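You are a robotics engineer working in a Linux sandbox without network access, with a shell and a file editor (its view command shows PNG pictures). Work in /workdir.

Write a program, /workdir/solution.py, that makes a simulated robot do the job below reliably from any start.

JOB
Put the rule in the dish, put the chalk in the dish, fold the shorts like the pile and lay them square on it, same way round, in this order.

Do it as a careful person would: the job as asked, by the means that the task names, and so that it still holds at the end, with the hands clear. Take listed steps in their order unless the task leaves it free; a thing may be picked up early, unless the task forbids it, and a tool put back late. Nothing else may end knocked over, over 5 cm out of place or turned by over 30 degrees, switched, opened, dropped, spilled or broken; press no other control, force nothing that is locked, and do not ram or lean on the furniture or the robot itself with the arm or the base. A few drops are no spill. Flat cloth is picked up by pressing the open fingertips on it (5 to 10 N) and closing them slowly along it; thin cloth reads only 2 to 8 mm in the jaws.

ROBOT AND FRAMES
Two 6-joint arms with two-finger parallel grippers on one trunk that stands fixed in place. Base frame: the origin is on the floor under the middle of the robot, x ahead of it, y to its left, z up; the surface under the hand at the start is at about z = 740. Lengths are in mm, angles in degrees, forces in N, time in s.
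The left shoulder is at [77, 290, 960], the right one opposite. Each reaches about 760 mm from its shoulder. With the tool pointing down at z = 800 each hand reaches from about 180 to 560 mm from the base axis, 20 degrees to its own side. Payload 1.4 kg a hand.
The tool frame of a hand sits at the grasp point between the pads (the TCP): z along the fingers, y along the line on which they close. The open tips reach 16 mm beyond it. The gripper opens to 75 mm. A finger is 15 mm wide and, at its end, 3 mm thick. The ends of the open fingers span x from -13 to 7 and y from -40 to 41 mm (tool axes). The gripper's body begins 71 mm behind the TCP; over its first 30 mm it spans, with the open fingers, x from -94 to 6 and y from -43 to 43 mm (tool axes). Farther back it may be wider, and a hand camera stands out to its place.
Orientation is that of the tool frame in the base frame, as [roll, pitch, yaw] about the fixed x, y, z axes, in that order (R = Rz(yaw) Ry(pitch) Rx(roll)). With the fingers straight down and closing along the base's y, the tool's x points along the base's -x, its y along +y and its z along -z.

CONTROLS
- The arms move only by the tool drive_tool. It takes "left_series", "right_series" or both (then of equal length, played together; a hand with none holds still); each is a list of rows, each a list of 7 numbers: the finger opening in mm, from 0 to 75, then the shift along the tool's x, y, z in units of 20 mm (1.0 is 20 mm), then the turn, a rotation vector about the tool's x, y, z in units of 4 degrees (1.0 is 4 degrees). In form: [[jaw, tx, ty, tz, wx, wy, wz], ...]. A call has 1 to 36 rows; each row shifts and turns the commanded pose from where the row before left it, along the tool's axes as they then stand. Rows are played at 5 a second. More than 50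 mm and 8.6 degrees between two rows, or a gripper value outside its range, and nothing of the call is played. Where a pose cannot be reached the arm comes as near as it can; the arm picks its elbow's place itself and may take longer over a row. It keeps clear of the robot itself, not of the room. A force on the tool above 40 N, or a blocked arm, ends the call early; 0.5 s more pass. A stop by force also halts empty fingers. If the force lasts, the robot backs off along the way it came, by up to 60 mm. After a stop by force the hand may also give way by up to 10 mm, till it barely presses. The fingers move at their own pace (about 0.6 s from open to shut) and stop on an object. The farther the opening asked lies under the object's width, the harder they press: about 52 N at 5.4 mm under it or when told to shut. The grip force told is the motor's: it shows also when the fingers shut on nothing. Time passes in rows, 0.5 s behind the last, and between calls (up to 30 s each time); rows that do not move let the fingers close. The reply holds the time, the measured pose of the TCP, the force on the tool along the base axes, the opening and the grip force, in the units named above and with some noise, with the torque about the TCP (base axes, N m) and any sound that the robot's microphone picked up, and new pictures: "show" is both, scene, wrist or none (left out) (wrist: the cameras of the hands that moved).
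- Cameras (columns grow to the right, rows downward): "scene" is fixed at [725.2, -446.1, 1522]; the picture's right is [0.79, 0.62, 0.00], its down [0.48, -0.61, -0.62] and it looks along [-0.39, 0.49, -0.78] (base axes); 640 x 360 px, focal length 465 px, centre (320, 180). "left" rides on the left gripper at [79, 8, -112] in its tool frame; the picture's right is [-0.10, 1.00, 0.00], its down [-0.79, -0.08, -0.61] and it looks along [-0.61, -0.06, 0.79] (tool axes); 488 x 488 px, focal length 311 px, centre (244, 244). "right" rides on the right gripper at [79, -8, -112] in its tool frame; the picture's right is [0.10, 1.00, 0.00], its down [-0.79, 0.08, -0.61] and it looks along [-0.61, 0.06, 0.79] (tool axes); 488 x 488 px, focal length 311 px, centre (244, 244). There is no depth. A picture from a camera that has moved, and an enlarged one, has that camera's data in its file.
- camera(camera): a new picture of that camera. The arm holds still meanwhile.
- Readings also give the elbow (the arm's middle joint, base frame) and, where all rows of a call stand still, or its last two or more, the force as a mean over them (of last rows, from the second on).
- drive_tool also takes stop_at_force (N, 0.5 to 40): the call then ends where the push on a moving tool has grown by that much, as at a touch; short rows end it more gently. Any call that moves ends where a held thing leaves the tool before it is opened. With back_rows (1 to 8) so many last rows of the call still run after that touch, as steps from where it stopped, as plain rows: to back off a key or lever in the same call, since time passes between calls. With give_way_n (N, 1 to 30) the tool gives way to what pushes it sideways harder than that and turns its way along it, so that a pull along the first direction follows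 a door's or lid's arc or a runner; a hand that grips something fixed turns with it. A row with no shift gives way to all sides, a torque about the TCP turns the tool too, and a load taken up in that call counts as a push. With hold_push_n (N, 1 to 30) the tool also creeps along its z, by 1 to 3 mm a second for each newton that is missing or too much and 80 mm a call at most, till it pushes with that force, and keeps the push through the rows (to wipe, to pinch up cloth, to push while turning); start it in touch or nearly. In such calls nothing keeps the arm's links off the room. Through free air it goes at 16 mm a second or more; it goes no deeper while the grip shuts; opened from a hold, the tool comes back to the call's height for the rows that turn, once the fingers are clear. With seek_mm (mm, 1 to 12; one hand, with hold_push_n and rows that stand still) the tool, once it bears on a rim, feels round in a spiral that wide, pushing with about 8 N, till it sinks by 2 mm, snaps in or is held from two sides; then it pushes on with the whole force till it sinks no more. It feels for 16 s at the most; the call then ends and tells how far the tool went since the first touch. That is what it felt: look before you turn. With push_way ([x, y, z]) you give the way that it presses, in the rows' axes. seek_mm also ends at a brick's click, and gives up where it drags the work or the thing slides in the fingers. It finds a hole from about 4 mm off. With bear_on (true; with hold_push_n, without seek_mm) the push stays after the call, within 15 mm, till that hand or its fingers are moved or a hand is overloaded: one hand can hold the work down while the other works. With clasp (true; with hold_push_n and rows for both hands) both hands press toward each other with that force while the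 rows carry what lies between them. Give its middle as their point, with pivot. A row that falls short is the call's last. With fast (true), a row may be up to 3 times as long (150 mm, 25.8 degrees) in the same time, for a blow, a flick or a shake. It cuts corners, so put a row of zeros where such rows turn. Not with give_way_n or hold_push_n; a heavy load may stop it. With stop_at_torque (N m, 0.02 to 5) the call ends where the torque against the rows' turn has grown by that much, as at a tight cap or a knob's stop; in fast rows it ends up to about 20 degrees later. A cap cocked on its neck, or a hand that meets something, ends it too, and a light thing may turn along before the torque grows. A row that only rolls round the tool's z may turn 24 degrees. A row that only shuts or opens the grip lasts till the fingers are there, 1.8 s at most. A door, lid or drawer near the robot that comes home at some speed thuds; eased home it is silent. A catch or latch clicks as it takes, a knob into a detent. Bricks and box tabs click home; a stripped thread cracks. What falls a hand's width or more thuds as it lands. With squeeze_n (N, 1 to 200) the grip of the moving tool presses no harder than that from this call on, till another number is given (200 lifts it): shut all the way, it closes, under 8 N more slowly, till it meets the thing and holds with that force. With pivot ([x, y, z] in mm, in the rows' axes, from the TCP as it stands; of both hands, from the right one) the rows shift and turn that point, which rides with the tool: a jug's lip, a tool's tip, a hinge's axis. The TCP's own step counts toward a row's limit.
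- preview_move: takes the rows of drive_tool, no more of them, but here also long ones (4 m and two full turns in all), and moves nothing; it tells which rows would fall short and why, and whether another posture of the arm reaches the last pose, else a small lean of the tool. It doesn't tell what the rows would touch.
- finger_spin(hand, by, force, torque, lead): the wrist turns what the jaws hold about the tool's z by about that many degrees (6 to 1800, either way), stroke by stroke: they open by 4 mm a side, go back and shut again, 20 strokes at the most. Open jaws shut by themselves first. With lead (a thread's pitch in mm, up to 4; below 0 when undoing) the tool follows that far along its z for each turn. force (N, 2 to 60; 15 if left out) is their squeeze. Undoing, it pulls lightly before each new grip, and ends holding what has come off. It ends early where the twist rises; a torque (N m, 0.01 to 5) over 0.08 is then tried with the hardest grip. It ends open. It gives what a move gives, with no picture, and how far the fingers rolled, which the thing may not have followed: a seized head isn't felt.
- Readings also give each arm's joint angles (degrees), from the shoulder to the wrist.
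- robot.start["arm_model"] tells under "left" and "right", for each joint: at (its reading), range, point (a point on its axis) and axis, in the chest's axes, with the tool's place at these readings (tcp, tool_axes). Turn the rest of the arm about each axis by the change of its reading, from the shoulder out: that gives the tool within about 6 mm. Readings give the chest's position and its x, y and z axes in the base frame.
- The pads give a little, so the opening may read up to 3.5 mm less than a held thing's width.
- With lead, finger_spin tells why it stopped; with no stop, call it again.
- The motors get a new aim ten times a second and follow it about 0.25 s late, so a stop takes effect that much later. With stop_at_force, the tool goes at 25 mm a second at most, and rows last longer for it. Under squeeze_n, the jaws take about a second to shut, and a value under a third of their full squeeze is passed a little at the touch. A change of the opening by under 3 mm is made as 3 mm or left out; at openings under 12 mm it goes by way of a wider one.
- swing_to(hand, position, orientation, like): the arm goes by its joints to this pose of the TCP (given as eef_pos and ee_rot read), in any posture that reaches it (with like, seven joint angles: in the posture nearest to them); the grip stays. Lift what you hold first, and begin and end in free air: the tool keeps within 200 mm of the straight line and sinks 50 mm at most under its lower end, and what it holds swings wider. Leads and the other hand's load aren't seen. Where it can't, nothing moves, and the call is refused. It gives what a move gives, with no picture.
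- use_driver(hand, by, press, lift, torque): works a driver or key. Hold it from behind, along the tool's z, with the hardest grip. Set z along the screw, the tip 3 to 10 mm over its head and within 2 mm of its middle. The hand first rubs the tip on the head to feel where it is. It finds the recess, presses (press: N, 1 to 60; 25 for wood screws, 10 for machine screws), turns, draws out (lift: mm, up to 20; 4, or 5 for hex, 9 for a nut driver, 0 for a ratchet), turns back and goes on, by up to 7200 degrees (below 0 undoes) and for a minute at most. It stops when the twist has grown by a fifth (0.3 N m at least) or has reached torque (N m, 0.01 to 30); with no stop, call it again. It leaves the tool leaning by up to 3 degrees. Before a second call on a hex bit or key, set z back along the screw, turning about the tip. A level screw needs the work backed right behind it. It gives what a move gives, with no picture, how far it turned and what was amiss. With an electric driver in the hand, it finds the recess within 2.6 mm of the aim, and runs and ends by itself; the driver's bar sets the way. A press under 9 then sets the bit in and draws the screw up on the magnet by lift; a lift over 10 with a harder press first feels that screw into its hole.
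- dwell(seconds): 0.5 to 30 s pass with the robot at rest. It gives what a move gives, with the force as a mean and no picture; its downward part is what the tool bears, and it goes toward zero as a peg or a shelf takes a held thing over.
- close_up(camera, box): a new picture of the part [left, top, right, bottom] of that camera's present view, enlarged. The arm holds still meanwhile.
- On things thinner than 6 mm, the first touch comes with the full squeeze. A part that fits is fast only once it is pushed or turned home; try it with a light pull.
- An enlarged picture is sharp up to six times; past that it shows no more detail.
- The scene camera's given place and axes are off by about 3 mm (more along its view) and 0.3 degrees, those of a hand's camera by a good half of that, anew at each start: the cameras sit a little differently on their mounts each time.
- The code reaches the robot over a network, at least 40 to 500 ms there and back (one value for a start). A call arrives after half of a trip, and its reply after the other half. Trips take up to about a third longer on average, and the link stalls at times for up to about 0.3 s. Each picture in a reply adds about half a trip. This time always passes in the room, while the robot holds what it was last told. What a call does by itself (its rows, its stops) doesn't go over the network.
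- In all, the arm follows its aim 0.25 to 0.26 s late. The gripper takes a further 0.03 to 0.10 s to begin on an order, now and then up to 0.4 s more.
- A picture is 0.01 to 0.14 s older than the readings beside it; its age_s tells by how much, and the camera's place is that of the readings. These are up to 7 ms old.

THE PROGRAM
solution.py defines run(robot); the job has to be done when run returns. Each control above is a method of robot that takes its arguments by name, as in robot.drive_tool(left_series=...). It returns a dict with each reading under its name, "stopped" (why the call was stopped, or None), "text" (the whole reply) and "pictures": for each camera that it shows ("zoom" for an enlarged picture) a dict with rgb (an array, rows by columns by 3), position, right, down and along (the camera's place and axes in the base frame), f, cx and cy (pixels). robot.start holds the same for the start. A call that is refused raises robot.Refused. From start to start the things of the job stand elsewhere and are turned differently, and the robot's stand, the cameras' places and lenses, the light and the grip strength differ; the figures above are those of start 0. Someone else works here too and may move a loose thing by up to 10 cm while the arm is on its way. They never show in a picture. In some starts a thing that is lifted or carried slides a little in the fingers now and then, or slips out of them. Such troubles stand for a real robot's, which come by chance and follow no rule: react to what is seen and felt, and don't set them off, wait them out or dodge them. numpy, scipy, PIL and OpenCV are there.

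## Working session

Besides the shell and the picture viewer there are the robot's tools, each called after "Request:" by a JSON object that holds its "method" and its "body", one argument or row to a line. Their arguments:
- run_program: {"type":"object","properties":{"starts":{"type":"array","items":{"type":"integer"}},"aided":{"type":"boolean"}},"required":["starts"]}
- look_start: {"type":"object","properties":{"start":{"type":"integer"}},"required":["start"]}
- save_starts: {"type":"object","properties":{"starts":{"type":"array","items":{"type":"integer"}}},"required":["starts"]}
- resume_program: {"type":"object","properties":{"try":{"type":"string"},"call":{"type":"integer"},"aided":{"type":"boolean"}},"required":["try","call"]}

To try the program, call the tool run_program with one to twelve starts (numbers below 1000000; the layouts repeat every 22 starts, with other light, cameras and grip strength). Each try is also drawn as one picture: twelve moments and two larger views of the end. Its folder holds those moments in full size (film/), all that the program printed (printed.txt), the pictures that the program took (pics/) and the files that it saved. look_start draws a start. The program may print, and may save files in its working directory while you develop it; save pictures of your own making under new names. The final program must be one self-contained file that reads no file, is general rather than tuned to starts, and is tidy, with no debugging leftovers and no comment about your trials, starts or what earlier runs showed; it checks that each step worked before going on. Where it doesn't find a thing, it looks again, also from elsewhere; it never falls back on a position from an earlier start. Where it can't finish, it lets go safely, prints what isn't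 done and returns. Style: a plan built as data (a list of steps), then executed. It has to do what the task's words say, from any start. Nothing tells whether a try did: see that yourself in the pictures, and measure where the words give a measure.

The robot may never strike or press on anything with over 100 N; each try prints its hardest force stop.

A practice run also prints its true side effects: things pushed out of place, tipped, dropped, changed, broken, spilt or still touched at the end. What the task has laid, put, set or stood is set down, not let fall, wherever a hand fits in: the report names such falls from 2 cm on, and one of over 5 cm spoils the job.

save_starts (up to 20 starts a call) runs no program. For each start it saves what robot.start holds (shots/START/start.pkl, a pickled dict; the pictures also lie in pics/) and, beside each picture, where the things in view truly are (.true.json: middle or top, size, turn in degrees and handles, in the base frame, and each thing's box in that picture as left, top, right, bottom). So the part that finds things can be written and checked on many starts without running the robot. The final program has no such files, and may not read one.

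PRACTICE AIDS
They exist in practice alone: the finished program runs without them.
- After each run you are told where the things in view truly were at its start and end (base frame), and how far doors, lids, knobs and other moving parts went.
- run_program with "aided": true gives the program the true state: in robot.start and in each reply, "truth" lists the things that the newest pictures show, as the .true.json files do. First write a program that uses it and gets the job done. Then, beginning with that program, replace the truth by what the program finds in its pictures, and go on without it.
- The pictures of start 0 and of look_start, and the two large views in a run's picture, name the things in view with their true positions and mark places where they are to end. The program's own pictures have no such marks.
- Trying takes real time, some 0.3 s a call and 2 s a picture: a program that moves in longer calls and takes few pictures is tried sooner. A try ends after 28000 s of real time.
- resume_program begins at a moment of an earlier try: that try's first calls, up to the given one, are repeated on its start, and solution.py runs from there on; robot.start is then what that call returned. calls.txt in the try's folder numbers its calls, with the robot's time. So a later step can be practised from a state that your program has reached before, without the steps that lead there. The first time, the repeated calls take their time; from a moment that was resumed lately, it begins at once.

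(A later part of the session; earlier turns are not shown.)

Request:
{"method": "run_program", "body": {
  "starts": [6,8,5,18,10,19,12,20],
  "aided": true
}}

```text
start 6: the program ran to its end; ended at 438 s after 268 calls; force stops 0; side effects: none; picture: runs/036_start6/film.png
truly, at the start (base frame, mm): rule middle [520.0, 220.0, 751.0], turned -138.0 degrees; crew dish top [286.0, 237.0, 744.0], turned -90.0 degrees; chalk middle [699.0, 60.0, 751.0], turned -175.0 degrees; work shorts middle [468.0, -210.0, 743.0], its own corners (two of the hem, then the upper outer ends) [[259.0, 127.0, 746.0], [203.0, -505.0, 746.0], [691.0, -428.0, 747.0], [725.0, -37.0, 751.0]], the middle of its top edge [709.0, -231.0, 742.0], 100% lying open; dish middle [286.0, 237.0, 754.0], turned -90.0 degrees
truly, at the end (base frame, mm): rule middle [286.0, 219.0, 755.0], turned -178.0 degrees; crew dish top [286.0, 237.0, 744.0], turned -90.0 degrees; chalk middle [292.0, 262.0, 755.0], turned 180.0 degrees; work shorts middle [373.0, -671.0, 775.0], its own corners (two of the hem, then the upper outer ends) [[389.0, -791.0, 774.0], [391.0, -856.0, 774.0], [535.0, -749.0, 775.0], [526.0, -739.0, 795.0]], the middle of its top edge [551.0, -555.0, 771.0], 31% lying open; folded shorts middle [446.0, -730.0, 764.0], turned -95.0 degrees; dish middle [286.0, 237.0, 754.0], turned -90.0 degrees; folded shorts middle [427.0, -723.0, 748.0], turned -98.0 degrees

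start 8: the program ran to its end; ended at 334 s after 176 calls; force stops 0; side effects: none; picture: runs/036_start8/film.png
truly, at the start (base frame, mm): rule middle [501.0, 187.0, 751.0], turned -96.0 degrees; crew dish top [354.0, 227.0, 744.0], turned -69.0 degrees; chalk middle [657.0, 239.0, 751.0], turned 46.0 degrees; work shorts middle [518.0, -210.0, 743.0], its own corners (two of the hem, then the upper outer ends) [[309.0, 127.0, 746.0], [253.0, -505.0, 746.0], [741.0, -429.0, 747.0], [775.0, -37.0, 751.0]], the middle of its top edge [759.0, -231.0, 742.0], 100% lying open; dish middle [354.0, 227.0, 754.0], turned -69.0 degrees
truly, at the end (base frame, mm): rule middle [355.0, 204.0, 755.0], turned 20.0 degrees; crew dish top [354.0, 227.0, 744.0], turned -69.0 degrees; chalk middle [344.0, 251.0, 755.0], turned 21.0 degrees; work shorts middle [518.0, -210.0, 742.0], its own corners (two of the hem, then the upper outer ends) [[309.0, 127.0, 744.0], [253.0, -506.0, 744.0], [741.0, -429.0, 745.0], [775.0, -37.0, 750.0]], the middle of its top edge [758.0, -231.0, 742.0], 100% lying open; dish middle [354.0, 227.0, 754.0], turned -69.0 degrees; folded shorts middle [456.0, -749.0, 764.0], turned -89.0 degrees; folded shorts middle [437.0, -752.0, 748.0], turned -91.0 degrees

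start 5: the program ran to its end; ended at 487 s after 261 calls; force stops 0; side effects: crew shorts is still touched; picture: runs/036_start5/film.png
truly, at the start (base frame, mm): rule middle [437.0, 162.0, 751.0], turned -77.0 degrees; crew dish top [287.0, 146.0, 744.0], turned -92.0 degrees; chalk middle [559.0, 124.0, 751.0], turned 128.0 degrees; work shorts middle [468.0, -310.0, 743.0], its own corners (two of the hem, then the upper outer ends) [[259.0, 27.0, 746.0], [203.0, -605.0, 746.0], [691.0, -529.0, 747.0], [725.0, -137.0, 751.0]], the middle of its top edge [709.0, -331.0, 742.0], 100% lying open; dish middle [287.0, 146.0, 754.0], turned -92.0 degrees
truly, at the end (base frame, mm): rule middle [287.0, 127.0, 755.0], turned -1.0 degrees; crew dish top [287.0, 146.0, 744.0], turned -92.0 degrees; chalk middle [294.0, 174.0, 755.0], turned 177.0 degrees; work shorts middle [497.0, -754.0, 782.0], its own corners (two of the hem, then the upper outer ends) [[555.0, -907.0, 773.0], [572.0, -923.0, 774.0], [653.0, -810.0, 764.0], [645.0, -814.0, 793.0]], the middle of its top edge [648.0, -621.0, 770.0], 30% lying open; folded shorts middle [495.0, -813.0, 764.0], turned -82.0 degrees; folded shorts middle [477.0, -812.0, 748.0], turned -84.0 degrees

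start 18: the program ran to its end; ended at 334 s after 166 calls; force stops 0; side effects: none; picture: runs/036_start18/film.png
truly, at the start (base frame, mm): rule middle [530.0, 338.0, 751.0], turned 17.0 degrees; crew dish top [345.0, 335.0, 744.0], turned -91.0 degrees; chalk middle [656.0, 228.0, 751.0], turned -162.0 degrees; work shorts middle [518.0, -110.0, 743.0], its own corners (two of the hem, then the upper outer ends) [[309.0, 227.0, 746.0], [253.0, -405.0, 746.0], [741.0, -328.0, 747.0], [775.0, 63.0, 751.0]], the middle of its top edge [759.0, -131.0, 742.0], 100% lying open; dish middle [345.0, 335.0, 754.0], turned -91.0 degrees
truly, at the end (base frame, mm): rule middle [344.0, 311.0, 755.0], turned 0.0 degrees; crew dish top [345.0, 335.0, 744.0], turned -91.0 degrees; chalk middle [351.0, 361.0, 755.0], turned 180.0 degrees; work shorts middle [448.0, -98.0, 742.0], its own corners (two of the hem, then the upper outer ends) [[267.0, 254.0, 743.0], [208.0, -410.0, 725.0], [668.0, -300.0, 745.0], [699.0, 57.0, 750.0]], the middle of its top edge [678.0, -119.0, 742.0], 97% lying open; dish middle [345.0, 335.0, 754.0], turned -91.0 degrees; folded shorts middle [489.0, -597.0, 764.0], turned -97.0 degrees; folded shorts middle [472.0, -589.0, 748.0], turned -100.0 degrees

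start 10: the program ran to its end; ended at 373 s after 230 calls; force stops 0; side effects: crew shorts is still touched; picture: runs/036_start10/film.png
truly, at the start (base frame, mm): rule middle [484.0, 188.0, 751.0], turned -86.0 degrees; crew dish top [304.0, 177.0, 744.0], turned -68.0 degrees; chalk middle [659.0, 54.0, 751.0], turned -69.0 degrees; work shorts middle [468.0, -260.0, 743.0], its own corners (two of the hem, then the upper outer ends) [[259.0, 77.0, 746.0], [203.0, -555.0, 746.0], [691.0, -479.0, 747.0], [725.0, -87.0, 751.0]], the middle of its top edge [709.0, -281.0, 742.0], 100% lying open; dish middle [304.0, 177.0, 754.0], turned -68.0 degrees
truly, at the end (base frame, mm): rule middle [313.0, 159.0, 755.0], turned 23.0 degrees; crew dish top [304.0, 177.0, 744.0], turned -68.0 degrees; chalk middle [293.0, 201.0, 755.0], turned 22.0 degrees; work shorts middle [521.0, -705.0, 779.0], its own corners (two of the hem, then the upper outer ends) [[586.0, -807.0, 774.0], [617.0, -860.0, 773.0], [684.0, -750.0, 763.0], [674.0, -752.0, 792.0]], the middle of its top edge [663.0, -563.0, 758.0], 30% lying open; folded shorts middle [522.0, -780.0, 764.0], turned -82.0 degrees; folded shorts middle [504.0, -779.0, 748.0], turned -85.0 degrees

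start 19: the program ran to its end; ended at 410 s after 258 calls; force stops 0; side effects: crew shorts is still touched; picture: runs/036_start19/film.png
truly, at the start (base frame, mm): rule middle [486.0, 112.0, 751.0], turned -120.0 degrees; chalk middle [622.0, 16.0, 751.0], turned 125.0 degrees; work shorts middle [418.0, -310.0, 743.0], its own corners (two of the hem, then the upper outer ends) [[209.0, 27.0, 746.0], [153.0, -605.0, 746.0], [641.0, -528.0, 747.0], [675.0, -137.0, 751.0]], the middle of its top edge [659.0, -331.0, 742.0], 100% lying open; dish middle [245.0, 120.0, 754.0], turned -95.0 degrees
truly, at the end (base frame, mm): rule middle [257.0, 101.0, 755.0], turned 175.0 degrees; crew dish top [245.0, 120.0, 744.0], turned -95.0 degrees; chalk middle [265.0, 146.0, 755.0], turned 174.0 degrees; work shorts middle [386.0, -731.0, 781.0], its own corners (two of the hem, then the upper outer ends) [[422.0, -844.0, 773.0], [437.0, -900.0, 775.0], [547.0, -796.0, 771.0], [533.0, -806.0, 798.0]], the middle of its top edge [556.0, -616.0, 768.0], 30% lying open; folded shorts middle [392.0, -803.0, 764.0], turned -88.0 degrees; folded shorts middle [373.0, -806.0, 748.0], turned -91.0 degrees; dish middle [245.0, 120.0, 754.0], turned -95.0 degrees

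start 12: the program ran to its end; ended at 377 s after 261 calls; force stops 0; side effects: crew shorts is still touched; picture: runs/036_start12/film.png
truly, at the start (base frame, mm): rule middle [494.0, 162.0, 751.0], turned -37.0 degrees; crew dish top [257.0, 96.0, 744.0], turned -90.0 degrees; chalk middle [501.0, 13.0, 751.0], turned 19.0 degrees; work shorts middle [418.0, -310.0, 743.0], its own corners (two of the hem, then the upper outer ends) [[209.0, 27.0, 746.0], [153.0, -605.0, 746.0], [641.0, -529.0, 747.0], [675.0, -137.0, 751.0]], the middle of its top edge [659.0, -331.0, 742.0], 100% lying open; dish middle [257.0, 96.0, 754.0], turned -90.0 degrees
truly, at the end (base frame, mm): rule middle [375.0, -315.0, 755.0], turned -33.0 degrees; crew dish top [355.0, -328.0, 744.0], turned -120.0 degrees; chalk middle [392.0, -302.0, 755.0], turned -34.0 degrees; work shorts middle [467.0, -747.0, 781.0], its own corners (two of the hem, then the upper outer ends) [[518.0, -873.0, 773.0], [525.0, -934.0, 767.0], [610.0, -818.0, 749.0], [608.0, -831.0, 782.0]], the middle of its top edge [627.0, -640.0, 752.0], 30% lying open; folded shorts middle [425.0, -818.0, 764.0], turned -108.0 degrees; folded shorts middle [417.0, -802.0, 748.0], turned -110.0 degrees; dish middle [355.0, -328.0, 754.0], turned -120.0 degrees

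start 20: the program ran to its end; ended at 475 s after 267 calls; force stops 0; side effects: crew shorts is still touched; picture: runs/036_start20/film.png
truly, at the start (base frame, mm): rule middle [494.0, 129.0, 751.0], turned -135.0 degrees; crew dish top [318.0, 181.0, 744.0], turned -79.0 degrees; chalk middle [597.0, 140.0, 751.0], turned -81.0 degrees; work shorts middle [468.0, -260.0, 743.0], its own corners (two of the hem, then the upper outer ends) [[259.0, 77.0, 746.0], [203.0, -555.0, 746.0], [691.0, -479.0, 747.0], [725.0, -87.0, 751.0]], the middle of its top edge [709.0, -281.0, 742.0], 100% lying open; dish middle [318.0, 181.0, 754.0], turned -79.0 degrees
truly, at the end (base frame, mm): rule middle [323.0, 157.0, 755.0], turned -170.0 degrees; crew dish top [318.0, 181.0, 744.0], turned -79.0 degrees; chalk middle [319.0, 205.0, 755.0], turned 11.0 degrees; work shorts middle [401.0, -740.0, 783.0], its own corners (two of the hem, then the upper outer ends) [[437.0, -906.0, 774.0], [451.0, -915.0, 779.0], [559.0, -803.0, 772.0], [549.0, -806.0, 794.0]], the middle of its top edge [563.0, -613.0, 775.0], 30% lying open; folded shorts middle [409.0, -798.0, 764.0], turned -88.0 degrees; folded shorts middle [390.0, -800.0, 748.0], turned -91.0 degrees
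```

```bash
cd /workdir; for d in runs/036_*; do echo $d; grep -v -e '^   track' -e '^   tow' -e '^   T' -e '^== check' $d/my.txt | cut -c1-260; done
```

```text
runs/036_start10
survey F(417.9 -258.1 -4.9) None
put_in_dish F(417.9 -258.1 -4.9) None
put_in_dish F(417.9 -258.1 -4.9) None
draw_near F(416.8 -257.5 -5.0) None
S1 result hem [13.1 19.6] waist [-6.5  9.7] z [763. 742. 744. 767.] top 768.0
fold_lengthwise F(450.8 -22.4 -2.7) None
halved [-186.3 -314.4] [302.6  -0.9] [np.float64(-7.667704019901874), np.float64(-3.2817167473387), np.float64(-1.6756222561189396)]
locate_halved F(458.9 -25.4 -4.1) None
measure_pile F(458.9 -25.4 -4.1) (F(630.1 -613.4 6.4), np.float64(269.9428900000569), np.float64(774.2742031206964))
fold_across F(731.6 -45.2 -4.1) (F(630.1 -613.4 6.4), np.float64(269.9428900000569), np.float64(774.2742031206964))
194, in run
    try: body(job)
         ~~~~^^^^^
  File "solution.py", line 1238, in body
    step = PLAN[k]; step.action(job, *step.arguments); job.done = k + 1; name = step.action.__name__
                    ~~~~~~~~~~~^^^^^^^^^^^^^^^^^^^^^^
  File "solution.py", line 1068, in lay_on_pile
    watch_folded(job, 25 if leg else 40)
    ~~~~~~~~~~~~^^^^^^^^^^^^^^^^^^^^^^^^
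  File "solution.py", line 1033, in watch_folded
    sights = job.hands.look_at('left', raised(frame.world([-70, -30]), TABLE), [-30, 60, 330])
  File "solution.py", line 574, in look_at
    self.travel(**{side: self.arms[side].aim(target, target + offset, other)})
                         ~~~~~~~~~~~~~~~~~~~^^^^^^^^^^^^^^^^^^^^^^^^^^^^^^^^
  File "solution.py", line 253, in aim
    raise Failed(f'the {self.side} hand cannot look at {target.round()}')
<run_path>.Failed: the left hand cannot look at [ 606. -619.  740.]

runs/036_start12
survey F(365.9 -305.3 -5.0) None
put_in_dish F(365.9 -305.3 -5.0) None
put_in_dish F(365.9 -305.3 -5.0) None
draw_near F(364.9 -305.5 -4.9) None
  ! call 155 stopped in row 4 (left hand): the held thing left the tool; the commanded pose is now the measured one []
S1 result hem [18. 43.] waist [ -3. -14.] z [745. 741. 742. 758.] top 785.0
fold_lengthwise F(461.8 -38.8 -0.1) None
halved [-187.1 -299.9] [294.4   0.4] [np.float64(-25.845870954833813), np.float64(-16.58816049054912), np.float64(-3.312833091606503)]
locate_halved F(508.0 -3.5 -12.5) None
measure_pile F(508.0 -3.5 -12.5) (F(590.8 -711.7 -18.5), np.float64(261.08753245152275), np.float64(778.5021325824956))
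fold_across F(770.3 -61.7 -12.5) (F(590.8 -711.7 -18.5), np.float64(261.08753245152275), np.float64(778.5021325824956))
194, in run
    try: body(job)
         ~~~~^^^^^
  File "solution.py", line 1238, in body
    step = PLAN[k]; step.action(job, *step.arguments); job.done = k + 1; name = step.action.__name__
                    ~~~~~~~~~~~^^^^^^^^^^^^^^^^^^^^^^
  File "solution.py", line 1068, in lay_on_pile
    watch_folded(job, 25 if leg else 40)
    ~~~~~~~~~~~~^^^^^^^^^^^^^^^^^^^^^^^^
  File "solution.py", line 1033, in watch_folded
    sights = job.hands.look_at('left', raised(frame.world([-70, -30]), TABLE), [-30, 60, 330])
  File "solution.py", line 574, in look_at
    self.travel(**{side: self.arms[side].aim(target, target + offset, other)})
                         ~~~~~~~~~~~~~~~~~~~^^^^^^^^^^^^^^^^^^^^^^^^^^^^^^^^
  File "solution.py", line 253, in aim
    raise Failed(f'the {self.side} hand cannot look at {target.round()}')
<run_path>.Failed: the left hand cannot look at [ 561. -671.  740.]

runs/036_start18
survey F(467.2 -105.5 -5.1) None
put_in_dish F(467.2 -105.5 -5.1) None
put_in_dish F(467.2 -105.5 -5.1) None
Traceback (most recent call last):
  File "solution.py", line 1194, in run
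    try: body(job)
         ~~~~^^^^^
  File "solution.py", line 1238, in body
    step = PLAN[k]; step.action(job, *step.arguments); job.done = k + 1; name = step.action.__name__
                    ~~~~~~~~~~~^^^^^^^^^^^^^^^^^^^^^^
  File "solution.py", line 878, in draw_near
    raise Failed('the shorts cannot be brought within reach')
<run_path>.Failed: the shorts cannot be brought within reach

runs/036_start19
survey F(371.9 -306.5 -5.0) None
put_in_dish F(371.9 -306.5 -5.0) None
put_in_dish F(371.9 -306.5 -5.0) None
draw_near F(371.4 -306.0 -5.0) None
S1 result hem [16.3 12.9] waist [-6.8 -4.4] z [769. 742. 743. 767.] top 771.0
fold_lengthwise F(448.3 -17.3 -3.0) None
halved [-187.2 -315.5] [299.8  -8.3] [np.float64(-16.933766452515787), np.float64(-11.989010179236839), np.float64(-9.186867080643491)]
locate_halved F(458.0 -12.7 -5.4) None
measure_pile F(458.0 -12.7 -5.4) (F(527.7 -647.0 0.1), np.float64(271.8603449718057), np.float64(771.9489131862449))
fold_across F(731.6 -38.4 -5.4) (F(527.7 -647.0 0.1), np.float64(271.8603449718057), np.float64(771.9489131862449))
194, in run
    try: body(job)
         ~~~~^^^^^
  File "solution.py", line 1238, in body
    step = PLAN[k]; step.action(job, *step.arguments); job.done = k + 1; name = step.action.__name__
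                    ~~~~~~~~~~~^^^^^^^^^^^^^^^^^^^^^^
  File "solution.py", line 1068, in lay_on_pile
    watch_folded(job, 25 if leg else 40)
    ~~~~~~~~~~~~^^^^^^^^^^^^^^^^^^^^^^^^
  File "solution.py", line 1033, in watch_folded
    sights = job.hands.look_at('left', raised(frame.world([-70, -30]), TABLE), [-30, 60, 330])
  File "solution.py", line 574, in look_at
    self.travel(**{side: self.arms[side].aim(target, target + offset, other)})
                         ~~~~~~~~~~~~~~~~~~~^^^^^^^^^^^^^^^^^^^^^^^^^^^^^^^^
  File "solution.py", line 253, in aim
    raise Failed(f'the {self.side} hand cannot look at {target.round()}')
<run_path>.Failed: the left hand cannot look at [ 509. -666.  740.]

runs/036_start20
survey F(413.1 -259.9 -5.2) None
put_in_dish F(413.1 -259.9 -5.2) None
put_in_dish F(413.1 -259.9 -5.2) None
draw_near F(412.0 -259.4 -5.1) None
  ! call 154 None ['left hand out of reach, approached as far as the arm can: row 1 (row 1: the arm would meet the other arm; short by 9.0 mm and 0.0 degrees)']
S1 result hem [17.3 -6.3] waist [-5.2  5.8] z [759. 742. 744. 765.] top 766.0
fold_lengthwise F(452.4 -30.6 -2.3) None
halved [-186.8 -324. ] [301.5  -2.2] [np.float64(-11.56718359624042), np.float64(-8.743055665446537), np.float64(-4.6372876340089855)]
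locate_halved F(457.8 -32.7 -3.5) None
measure_pile F(457.8 -32.7 -3.5) (F(533.8 -644.0 0.2), np.float64(270.1586580423392), np.float64(769.6041703243386))
fold_across F(730.9 -49.4 -3.5) (F(533.8 -644.0 0.2), np.float64(270.1586580423392), np.float64(769.6041703243386))
194, in run
    try: body(job)
         ~~~~^^^^^
  File "solution.py", line 1238, in body
    step = PLAN[k]; step.action(job, *step.arguments); job.done = k + 1; name = step.action.__name__
                    ~~~~~~~~~~~^^^^^^^^^^^^^^^^^^^^^^
  File "solution.py", line 1068, in lay_on_pile
    watch_folded(job, 25 if leg else 40)
    ~~~~~~~~~~~~^^^^^^^^^^^^^^^^^^^^^^^^
  File "solution.py", line 1033, in watch_folded
    sights = job.hands.look_at('left', raised(frame.world([-70, -30]), TABLE), [-30, 60, 330])
  File "solution.py", line 574, in look_at
    self.travel(**{side: self.arms[side].aim(target, target + offset, other)})
                         ~~~~~~~~~~~~~~~~~~~^^^^^^^^^^^^^^^^^^^^^^^^^^^^^^^^
  File "solution.py", line 253, in aim
    raise Failed(f'the {self.side} hand cannot look at {target.round()}')
<run_path>.Failed: the left hand cannot look at [ 512. -680.  740.]

runs/036_start5
survey F(425.8 -310.8 -5.4) None
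put_in_dish F(425.8 -310.8 -5.4) None
put_in_dish F(425.8 -310.8 -5.4) None
draw_near F(424.5 -310.6 -5.4) None
S1 result hem [14.8  9.3] waist [-10.1   2.8] z [755. 742. 744. 766.] top 767.0
fold_lengthwise F(446.7 -20.1 -1.0) None
halved [-187.2 -314.6] [298.9  -8.9] [np.float64(-16.98184370339167), np.float64(-14.477881160510371), np.float64(-10.071147185129295)]
locate_halved F(454.0 -24.3 -2.3) None
measure_pile F(454.0 -24.3 -2.3) (F(610.6 -648.8 5.9), np.float64(269.9269643058925), np.float64(769.7660523621295))
fold_across F(726.0 -35.2 -2.3) (F(610.6 -648.8 5.9), np.float64(269.9269643058925), np.float64(769.7660523621295))
194, in run
    try: body(job)
         ~~~~^^^^^
  File "solution.py", line 1238, in body
    step = PLAN[k]; step.action(job, *step.arguments); job.done = k + 1; name = step.action.__name__
                    ~~~~~~~~~~~^^^^^^^^^^^^^^^^^^^^^^
  File "solution.py", line 1068, in lay_on_pile
    watch_folded(job, 25 if leg else 40)
    ~~~~~~~~~~~~^^^^^^^^^^^^^^^^^^^^^^^^
  File "solution.py", line 1033, in watch_folded
    sights = job.hands.look_at('left', raised(frame.world([-70, -30]), TABLE), [-30, 60, 330])
  File "solution.py", line 574, in look_at
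    self.travel(**{side: self.arms[side].aim(target, target + offset, other)})
                         ~~~~~~~~~~~~~~~~~~~^^^^^^^^^^^^^^^^^^^^^^^^^^^^^^^^
  File "solution.py", line 253, in aim
    raise Failed(f'the {self.side} hand cannot look at {target.round()}')
<run_path>.Failed: the left hand cannot look at [ 575. -647.  740.]

runs/036_start6
survey F(420.1 -206.9 -4.6) None
put_in_dish F(420.1 -206.9 -4.6) None
put_in_dish F(420.1 -206.9 -4.6) None
draw_near F(418.8 -206.1 -4.5) None
  ! call 148 None ['left hand out of reach, approached as far as the arm can: row 1 (row 1: the arm would meet the other arm; short by 6.0 mm and 0.0 degrees)']
  ! call 150 None ['left hand out of reach, approached as far as the arm can: row 1 (row 1: the arm would meet the other arm; short by 3.0 mm and 0.0 degrees)']
S1 result hem [14.4 11.8] waist [-4.1 19.8] z [763. 742. 744. 764.] top 767.0
fold_lengthwise F(445.3 -32.9 -3.2) None
halved [-188.6 -315.2] [298.6   2.1] [np.float64(-2.7047196677942607), np.float64(0.2217149935281003), np.float64(1.021116643946436)]
locate_halved F(458.3 -38.2 -6.3) None
measure_pile F(458.3 -38.2 -6.3) (F(603.5 -589.3 -6.5), np.float64(277.77236103246173), np.float64(764.286889166425))
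fold_across F(730.7 -68.2 -6.3) (F(603.5 -589.3 -6.5), np.float64(277.77236103246173), np.float64(764.286889166425))
RESULT pile est [ 5.7 -4.6] -1.5 corners [[-49.0, -170.0], [-50.0, 25.0], [-325.0, 18.0], [-344.0, -242.0]] own [[-190.0, -224.0], [-183.0, -289.0], [-49.0, -170.0], [-59.0, -160.0], [-50.0, 25.0]] top 798.0
lay_on_pile F(589.5 -590.6 -6.1) (F(603.5 -589.3 -6.5), np.float64(277.77236103246173), np.float64(764.286889166425))
runs/036_start8
survey F(466.7 -207.8 -5.2) None
put_in_dish F(466.7 -207.8 -5.2) None
put_in_dish F(466.7 -207.8 -5.2) None
Traceback (most recent call last):
  File "solution.py", line 1194, in run
    try: body(job)
         ~~~~^^^^^
  File "solution.py", line 1238, in body
    step = PLAN[k]; step.action(job, *step.arguments); job.done = k + 1; name = step.action.__name__
                    ~~~~~~~~~~~^^^^^^^^^^^^^^^^^^^^^^
  File "solution.py", line 878, in draw_near
    raise Failed('the shorts cannot be brought within reach')
<run_path>.Failed: the shorts cannot be brought within reach
```

```bash
cd /workdir; ls; ls src dev runs | head -150; wc -l src/*.py; cat src/a_head.py src/b_arm.py
```

```text
__pycache__
dev
my.txt
pics
runs
shots
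solution.py
src
start0
view
dev:
F.npy
devlib.py
e1.py
e10.py
e11.py
e12.py
e13.py
e14.py
e15.py
e16.py
e17.py
e18.py
e19.py
e2.py
e3.py
e4.py
e5.py
e6.py
e7.py
e8.py
e9.py
kin.py
layouts.pkl
lib.py
mk.sh
off.py
ol.py
ortho.py
outline.npy
outline2.npy
poses.pkl
poses2.pkl
pv.py
sheet.py
t1.py
t10.py
t11.py
t12.py
t13.py
t14.py
t15.py
t16.py
t17.py
t18.py
t19.py
t2.py
t3.py
t4.py
t5.py
t6.py
t7.py
t8.py
t9.py
tl.py
truepose.py
views.pkl

runs:
003_start1
004_start15
005_start15
006_start0
006_start1
006_start10
006_start2
006_start3
006_start4
006_start5
006_start6
006_start7
006_start8
006_start9
007_start11
007_start12
007_start13
007_start14
007_start15
007_start16
007_start17
007_start18
007_start19
007_start20
007_start21
009_start15
012_start15
012_start3
012_start33
012_start46
013_start15
013_start3
013_start33
013_start46
014_start15
014_start3
014_start33
014_start46
015_start15
015_start3
015_start33
015_start46
016_start15
016_start3
016_start39
016_start46
017_start46
018_start46
019_start46
020_start46
021_start46
022_start46
023_start46
024_start46
025_start46
026_start46
027_start0
027_start1
027_start15
027_start16
027_start2
027_start20
027_start21
027_start4
028_start18
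028_start3
028_start46
028_start6
029_start3
029_start46
030_start15
030_start3
030_start46
030_start6
031_start15
031_start3
031_start33
031_start46
032_start15
032_start3
032_start33
032_start46
033_start15
034_start15
034_start3
034_start33
034_start46
035_start15
035_start3
035_start33
035_start46
  118 src/a_head.py
  175 src/b_arm.py
  252 src/c_vision.py
  104 src/d_hands.py
  178 src/e_things.py
  161 src/f_cloth.py
  102 src/g_pile.py
   40 src/h_plan.py
 1130 total
"""Puts the rule and the chalk in the dish, folds the shorts like the pile and lays them on it.

Lengths are in mm. Angles of hands and things are in degrees, joint angles in radians. All
poses are true poses in the base frame: the arms' joint offsets are found first, from pictures.
"""
from collections import namedtuple

import cv2
import numpy as np
from scipy.ndimage import gaussian_filter1d
from scipy.optimize import least_squares, minimize
from scipy.spatial import cKDTree
from scipy.spatial.transform import Rotation

TABLE = 740.                   # height of the table top
WORKSPACE = np.array([[120., -1100.], [960., 520.]])
PLATE = (180., 885.)           # the robot's mounting plate, with a margin: below this x and this z
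FINGER = 16.                   # how far the fingertips reach beyond the TCP
UP = np.array([0., 0., 1.])
SIDES = ('left', 'right')

Pose = namedtuple('Pose', 'tip axes jaw')
Thing = namedtuple('Thing', 'name hues length width height')

RULE = Thing('rule', (38, 62), 125., 16., 22.)
CHALK = Thing('chalk', (200, 245), 75., 22., 22.)
DISH = Thing('dish', (0, 34), 170., 120., 28.)
CLOTH_HUES = (62, 125)
DISH_FLOOR = 4.                # above the table
GRIP_HEIGHT = 6.               # of the fingertips above a small thing's foot
PINCH_REACH = 668.             # how far from its foot an arm can still pinch cloth off the table
TOW_REACH = 695.               # and how far it can hold cloth with the hand leaning out
EDGE_BITES = ((56, 44), (56, 44), (66, 56), (75, 66), (75, 80))      # jaw opening, and cloth within it
FOLDING_PLACE = (450., -35.)   # with the crotch here, both hands reach both sides of the fold
CARRY_HEIGHT = 45.             # by which a small thing is lifted

# Poses in free air, as fingertip x, y, z and yaw, pitch, roll. The survey's bend each joint both ways.
PARKED = dict(left=(290, 300, 1000, 0, 12, 0), right=(270, -600, 980, -50, 12, 0))
SURVEY = dict(
    left=[(290, 30, 1040, 25, -35, -45), (260, 10, 1070, 50, -15, -30), (290, -40, 1070, -65, 25, 30),
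          (310, 20, 840, -50, 40, -30), (430, -40, 920, -145, -35, 35), (560, 70, 870, -115, 30, 40),
          (450, 110, 1060, -130, 5, 25), (300, 250, 990, -95, 30, 25)],
    right=[(280, -360, 950, -10, 0, 20), (260, -20, 880, -5, 5, -15), (250, -160, 940, 110, -35, -35),
           (520, -210, 870, 90, 5, 0), (410, -380, 940, 90, -25, -25), (510, -380, 1060, 95, 10, -30),
           (500, -220, 980, -80, 0, 15), (350, -260, 960, -115, -20, 40)])


class Failed(Exception):
    """A step that cannot be finished."""


# ---------------------------------------------------------------- geometry

def wrap(angle, full=360.):
    return (angle + full / 2) % full - full / 2


def heading(vector):
    return np.degrees(np.arctan2(vector[1], vector[0]))


def norm(vectors):
    return np.linalg.norm(vectors, axis=-1)


def raised(points, z):
    """Points of the plan at height z."""
    points = np.asarray(points, float)
    return np.concatenate([points, np.broadcast_to(z, points.shape[:-1])[..., None]], -1)


def tool_axes(yaw, pitch=0., roll=0.):
    """Fingers down and closing across yaw; pitch leans the tips along yaw, roll to its left."""
    angles = np.stack(np.broadcast_arrays(yaw, roll, np.negative(pitch)), -1)
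    return Rotation.from_euler('ZXY', angles, degrees=True).as_matrix() @ np.diag([-1., 1., -1.])


def backed(pose, back=0., up=0., jaw=None):
    """A pose drawn back along the fingers and raised."""
    return Pose(pose.tip - back * pose.axes[:, 2] + up * UP, pose.axes, jaw)


def chain(screws, amounts):
    """The rigid motion (turn, shift) of a chain of joints, and where its screws then lie."""
    turn, shift, moved = np.eye(3), np.zeros(3), []
    for screw, amount in zip(screws, amounts):
        axis, slide = screw[:3], screw[3:]
        moved.append(np.r_[turn @ axis, turn @ slide + np.cross(shift, turn @ axis)])
        step = Rotation.from_rotvec(axis * amount).as_matrix()
        shift = shift + turn @ ((np.eye(3) - step) @ np.cross(axis, slide) if axis.any() else slide * amount)
        turn = turn @ step
    return turn, shift, np.array(moved)


def free_screws(centre):
    """Three slides and three turns about a point."""
    return np.block([[np.zeros((3, 3)), np.eye(3)], [np.eye(3), np.cross(centre, np.eye(3))]])


class Frame:
    """A place and a direction on the table: u runs along the direction, v to its left."""

    def __init__(self, origin, angle):
        self.origin, self.angle = np.array(origin, float), float(angle)
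        self.u = np.array([np.cos(np.radians(angle)), np.sin(np.radians(angle))])
        self.v = np.array([-self.u[1], self.u[0]])
        self.axes = np.array([self.u, self.v])

    def world(self, points):
        return self.origin + np.asarray(points, float) @ self.axes

    def local(self, points):
        return (np.asarray(points, float)[..., :2] - self.origin) @ self.axes.T

    def moved(self, u=0., v=0., turn=0.):
        return Frame(self.world([u, v]), self.angle + turn)


# ---------------------------------------------------------------- arms

class Arm:
    """Kinematics and state of one arm.

    Its error is what the readings leave out: a shift and turn of its foot, an offset of each
    joint, and a shift and turn of its camera. The joints also sag under the hand's weight.
    """

    spread = np.r_[7, 4, 2, np.radians([.4, 1.2, .6, .1, 1.2, .3, 2, 1.7, 2]), [1.5] * 3, np.radians([.2] * 3)]
    jitter = np.r_[[.8] * 3, np.radians([.12] * 3)]
    softness = np.radians([0, .23, -.32, .96, .79, 1.74]) / 300      # per mm of lever
    camera, gaze = np.array([79., 0., -128.]), np.array([-.39, 0., .92])      # from the tips, tool axes
    hull = np.array([[106, y, -138] for y in (-25, 25)] + [[-44, y, -216] for y in (-45, 45)]
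                    + [[x, y, -87] for x in (-94, 6) for y in (-43, 43)], float)

    def __init__(self, start, side):
        model = start['arm_model'][side]
        real = norm(model['axis']) > .5
        chest = UP * round(start['chest position'][2])
        axis = np.array(model['axis'])[real]
        axis /= norm(axis)[:, None]
        point = np.array(model['point'])[real] + chest
        self.side, self.error = side, np.zeros(18)
        self.limits = np.radians(model['range'])[real]
        self.foot, self.screws = free_screws(point[0]), np.c_[axis, np.cross(point, axis)]
        self.home_joints = np.radians(model['at'])[real]
        self.home_axes = Rotation.from_matrix(np.transpose(model['tool_axes'])).as_matrix()
        self.home_tip = model['tcp'] + chest + FINGER * self.home_axes[:, 2]

        wrist = point[5] + axis[5] * (axis[5] @ (point[4] - point[5]))
        self.wrist = self.home_axes.T @ (wrist - self.home_tip)
        self.base, self.knots = point[0, :2], point[1:4]
        self.shoulder = norm(point[1, :2] - self.base), point[1, 2]
        self.links = norm(np.diff([point[1], point[2], point[3], wrist], axis=0))
        fingers = self.home_axes[:, 2]
        self.senses = np.sign([axis[0, 2], 1, 1, 1, axis[4] @ np.cross(fingers, axis[1]), axis[5] @ fingers])
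        self.zeros = np.zeros(6)
        self.zeros = self.home_joints - self.inverse(self.home_tip, self.home_axes)[0]
        self.read(start)
        self.command = self.joints

    def read(self, reply):
        axes = Rotation.from_euler('xyz', reply[self.side + '_ee_rot'], degrees=True).as_matrix()
        self.joints = self.inverse(reply[self.side + '_eef_pos'] + FINGER * axes[:, 2], axes)[0]
        self.width = reply[self.side + '_gripper_width']
        self.load = reply[self.side + '_ft_force'][2]

    def forward(self, joints):
        turn, shift, _ = chain(self.screws, joints - self.home_joints)
        return turn @ self.home_tip + shift, turn @ self.home_axes

    def inverse(self, tip, axes):
        """Joint angles for (stacked) poses, and how many mm of stretch the arm has left."""
        wrist = tip + axes @ self.wrist
        swivel = np.arctan2(wrist[..., 1] - self.base[1], wrist[..., 0] - self.base[0])
        out = np.stack([np.cos(swivel), np.sin(swivel), 0 * swivel], -1)
        fingers = axes[..., 2]
        pitch = np.arctan2((fingers * out).sum(-1), -fingers[..., 2])
        swing = np.arcsin(np.clip((fingers * np.cross(UP, out)).sum(-1), -1, 1))
        hinge = out * np.cos(pitch)[..., None] + UP * np.sin(pitch)[..., None]
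        roll = np.arctan2((axes[..., 1] * hinge).sum(-1), -(axes[..., 0] * hinge).sum(-1))
        upper, fore, hand = self.links
        ahead = norm(wrist[..., :2] - self.base) - self.shoulder[0] - hand * np.sin(pitch)
        above = wrist[..., 2] - self.shoulder[1] + hand * np.cos(pitch)
        span = np.hypot(ahead, above)
        elbow = np.arccos(np.clip((span ** 2 - upper ** 2 - fore ** 2) / (2 * upper * fore), -1, 1))
        lean = np.arctan2(ahead, above) - np.arctan2(fore * np.sin(elbow), upper + fore * np.cos(elbow))
        joints = np.stack([swivel, lean, elbow, np.pi - pitch - lean - elbow, swing, roll], -1)
        return wrap(joints * self.senses + self.zeros, 2 * np.pi), upper + fore - span

    def solve(self, tip, axes):
        """The readings at which the hand truly has this pose, and the room (mm or degrees) to a limit."""
        turn, shift, _ = chain(self.foot, self.error[:6])
        joints, stretch = self.inverse((tip - shift) @ turn, turn.T @ axes)
        joints = joints - self.error[6:12]
        room = np.degrees(np.minimum(joints - self.limits[:, 0], self.limits[:, 1] - joints))
        return joints, np.minimum(room.min(-1), stretch)

    def sag(self, joints):
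        turn, shift, screws = chain(self.screws, joints - self.home_joints)
        return -self.softness * (np.cross(screws[:, :3], turn @ self.home_tip + shift) + screws[:, 3:])[:, 2]

    def true(self, joints):
        """The pose that the hand truly has at these readings."""
        turn, shift, _ = chain(self.foot, self.error[:6])
        tip, axes = self.forward(joints + self.error[6:12] + self.sag(joints))
        return Pose(turn @ tip + shift, turn @ axes, None)

    def rebase(self, shift):
        """Notes that the commanded pose lies elsewhere than was thought."""
        tip, axes = self.forward(self.command)
        self.command = self.inverse(tip + shift, axes)[0]

    def camera_chain(self, place):
        """The screws through which the error moves the camera as it now stands, and their sag."""
        turn, shift, screws = chain(self.screws, self.joints - self.home_joints)
        axes = (turn @ self.home_axes).T
        mount = np.block([[np.zeros((3, 3)), axes], [axes, np.cross(place, axes)]])
        return np.r_[self.foot, screws, mount], np.r_[np.zeros(6), self.sag(self.joints), np.zeros(6)]

    def lean(self, tip, yaw, pitch=0., roll=0., level=1., room=8., floor=TABLE + 18):
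        """The pitch and roll nearest to the given ones with which the hand gets to tip, or None.

        level is how much more the roll counts than the pitch; the hand's body stays above floor.
        """
        pitches, rolls = (grid.ravel() for grid in np.meshgrid(pitch + np.arange(-60, 61, 2.),
                                                               roll + np.arange(-60, 61, 2.)))
        axes = tool_axes(yaw, pitches, rolls)
        x, _, z = (tip + self.hull @ axes.transpose(0, 2, 1)).T
        fits = (self.solve(tip, axes)[1] > room) & (z > np.where(x < PLATE[0], PLATE[1], floor)).all(0)
        best = np.where(fits, (pitches - pitch) ** 2 + level * (rolls - roll) ** 2, np.inf).argmin()
        return (pitches[best], rolls[best]) if fits.any() else None

    def reach(self, tip, yaw, pitch=0., roll=0., jaw=None, **terms):
        """A pose at tip that leans as nearly as asked."""
        tip = np.asarray(tip, float)
        lean = self.lean(tip, yaw, pitch, roll, **terms)
        if lean is None:
            raise Failed(f'the {self.side} hand cannot reach {tip.round()}')
        return Pose(tip, tool_axes(yaw, *lean), jaw)

    def aim(self, target, place, other):
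        """A pose in free air, clear of the other arm, whose camera looks at target from near place."""
        yaws, pitches, rolls, scales = (grid.ravel() for grid in np.meshgrid(
            np.arange(-180, 180, 10.), np.arange(-45, 46, 7.5), np.arange(-45, 46, 7.5), [.8, 1., 1.25, 1.6]))
        axes = tool_axes(yaws, pitches, rolls)
        cameras = target - axes @ self.gaze * (norm(place - target) * scales)[:, None]
        tips = cameras - axes @ self.camera
        joints, room = self.solve(tips, axes)
        parts = np.stack([tips, cameras, tips + axes @ self.wrist])
        free = ((room > 12) & (parts[..., 2] > TABLE + 120).all(0) & (parts[..., 0] > PLATE[0] + 30).all(0)
                & (cKDTree(other.balls()[:, :3]).query(parts)[0] > 170).all(0))
        if not free.any():
            raise Failed(f'the {self.side} hand cannot look at {target.round()}')
        best = np.where(free, norm(cameras - place) + 12 * norm(joints - self.joints), np.inf).argmin()
        return Pose(tips[best], axes[best], 75.)

    def balls(self):
        """Spheres (x, y, z, radius) that roughly cover the arm as it now stands."""
        knots = [turn @ point + shift for count, point in enumerate(self.knots, 1)
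                 for turn, shift, _ in [chain(self.screws[:count], self.joints - self.home_joints)]]
        tip, axes = self.forward(self.joints)
        knots += [tip + axes @ self.wrist, tip + axes @ [-44, 0, -150]]
        limbs = raised(np.linspace(knots[:-1], knots[1:], 9).reshape(-1, 3), 48.)
        back = np.tile(np.linspace(0, 110, 16), 2)
        radii, signs = 5 + .2 * back, np.repeat([1, -1], 16)
        fingers = np.c_[-.08 * back, signs * (self.width / 2 + radii - 4), -back, radii]
        hand = np.r_[fingers, [[-12, y, -105, 30] for y in range(-45, 46, 15)]]
        return np.r_[limbs, np.c_[tip + hand[:, :3] @ axes.T, hand[:, 3]]]

    def between(self, first, last, count, by_joints):
        """The joint readings along a way in count equal parts, both ends included."""
        parts = np.linspace(0, 1, count + 1)[:, None]
        if by_joints:
            way = self.solve(*first[:2])[0] * (1 - parts) + self.solve(*last[:2])[0] * parts
        else:
            turn = Rotation.from_matrix(first.axes.T @ last.axes).as_rotvec()
            axes = first.axes @ Rotation.from_rotvec(turn * parts).as_matrix()
            way = self.solve(first.tip * (1 - parts) + last.tip * parts, axes)[0]
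        way = way - self.sag(way[0]) * (1 - parts) - self.sag(way[-1]) * parts
        return np.clip(way, self.limits[:, 0] + .02, self.limits[:, 1] - .02)

    def steps(self, way):
        """The shifts (mm) and turns (degrees) of the TCP, in its own axes, along joint readings."""
        tips, axes = map(np.array, zip(*map(self.forward, way)))
        shifts = np.einsum('nji,nj->ni', axes[:-1], np.diff(tips - FINGER * axes[..., 2], axis=0))
        return shifts, Rotation.from_matrix(axes[:-1].transpose(0, 2, 1) @ axes[1:]).as_rotvec(degrees=True)

    def count(self, first, last, step, by_joints):
        """How many rows of at most step mm a way takes."""
        shifts, turns = self.steps(self.between(first, last, 12, by_joints))
        return int(12 * max(norm(shifts).max() / step, norm(turns).max() / 7)) + 1
```

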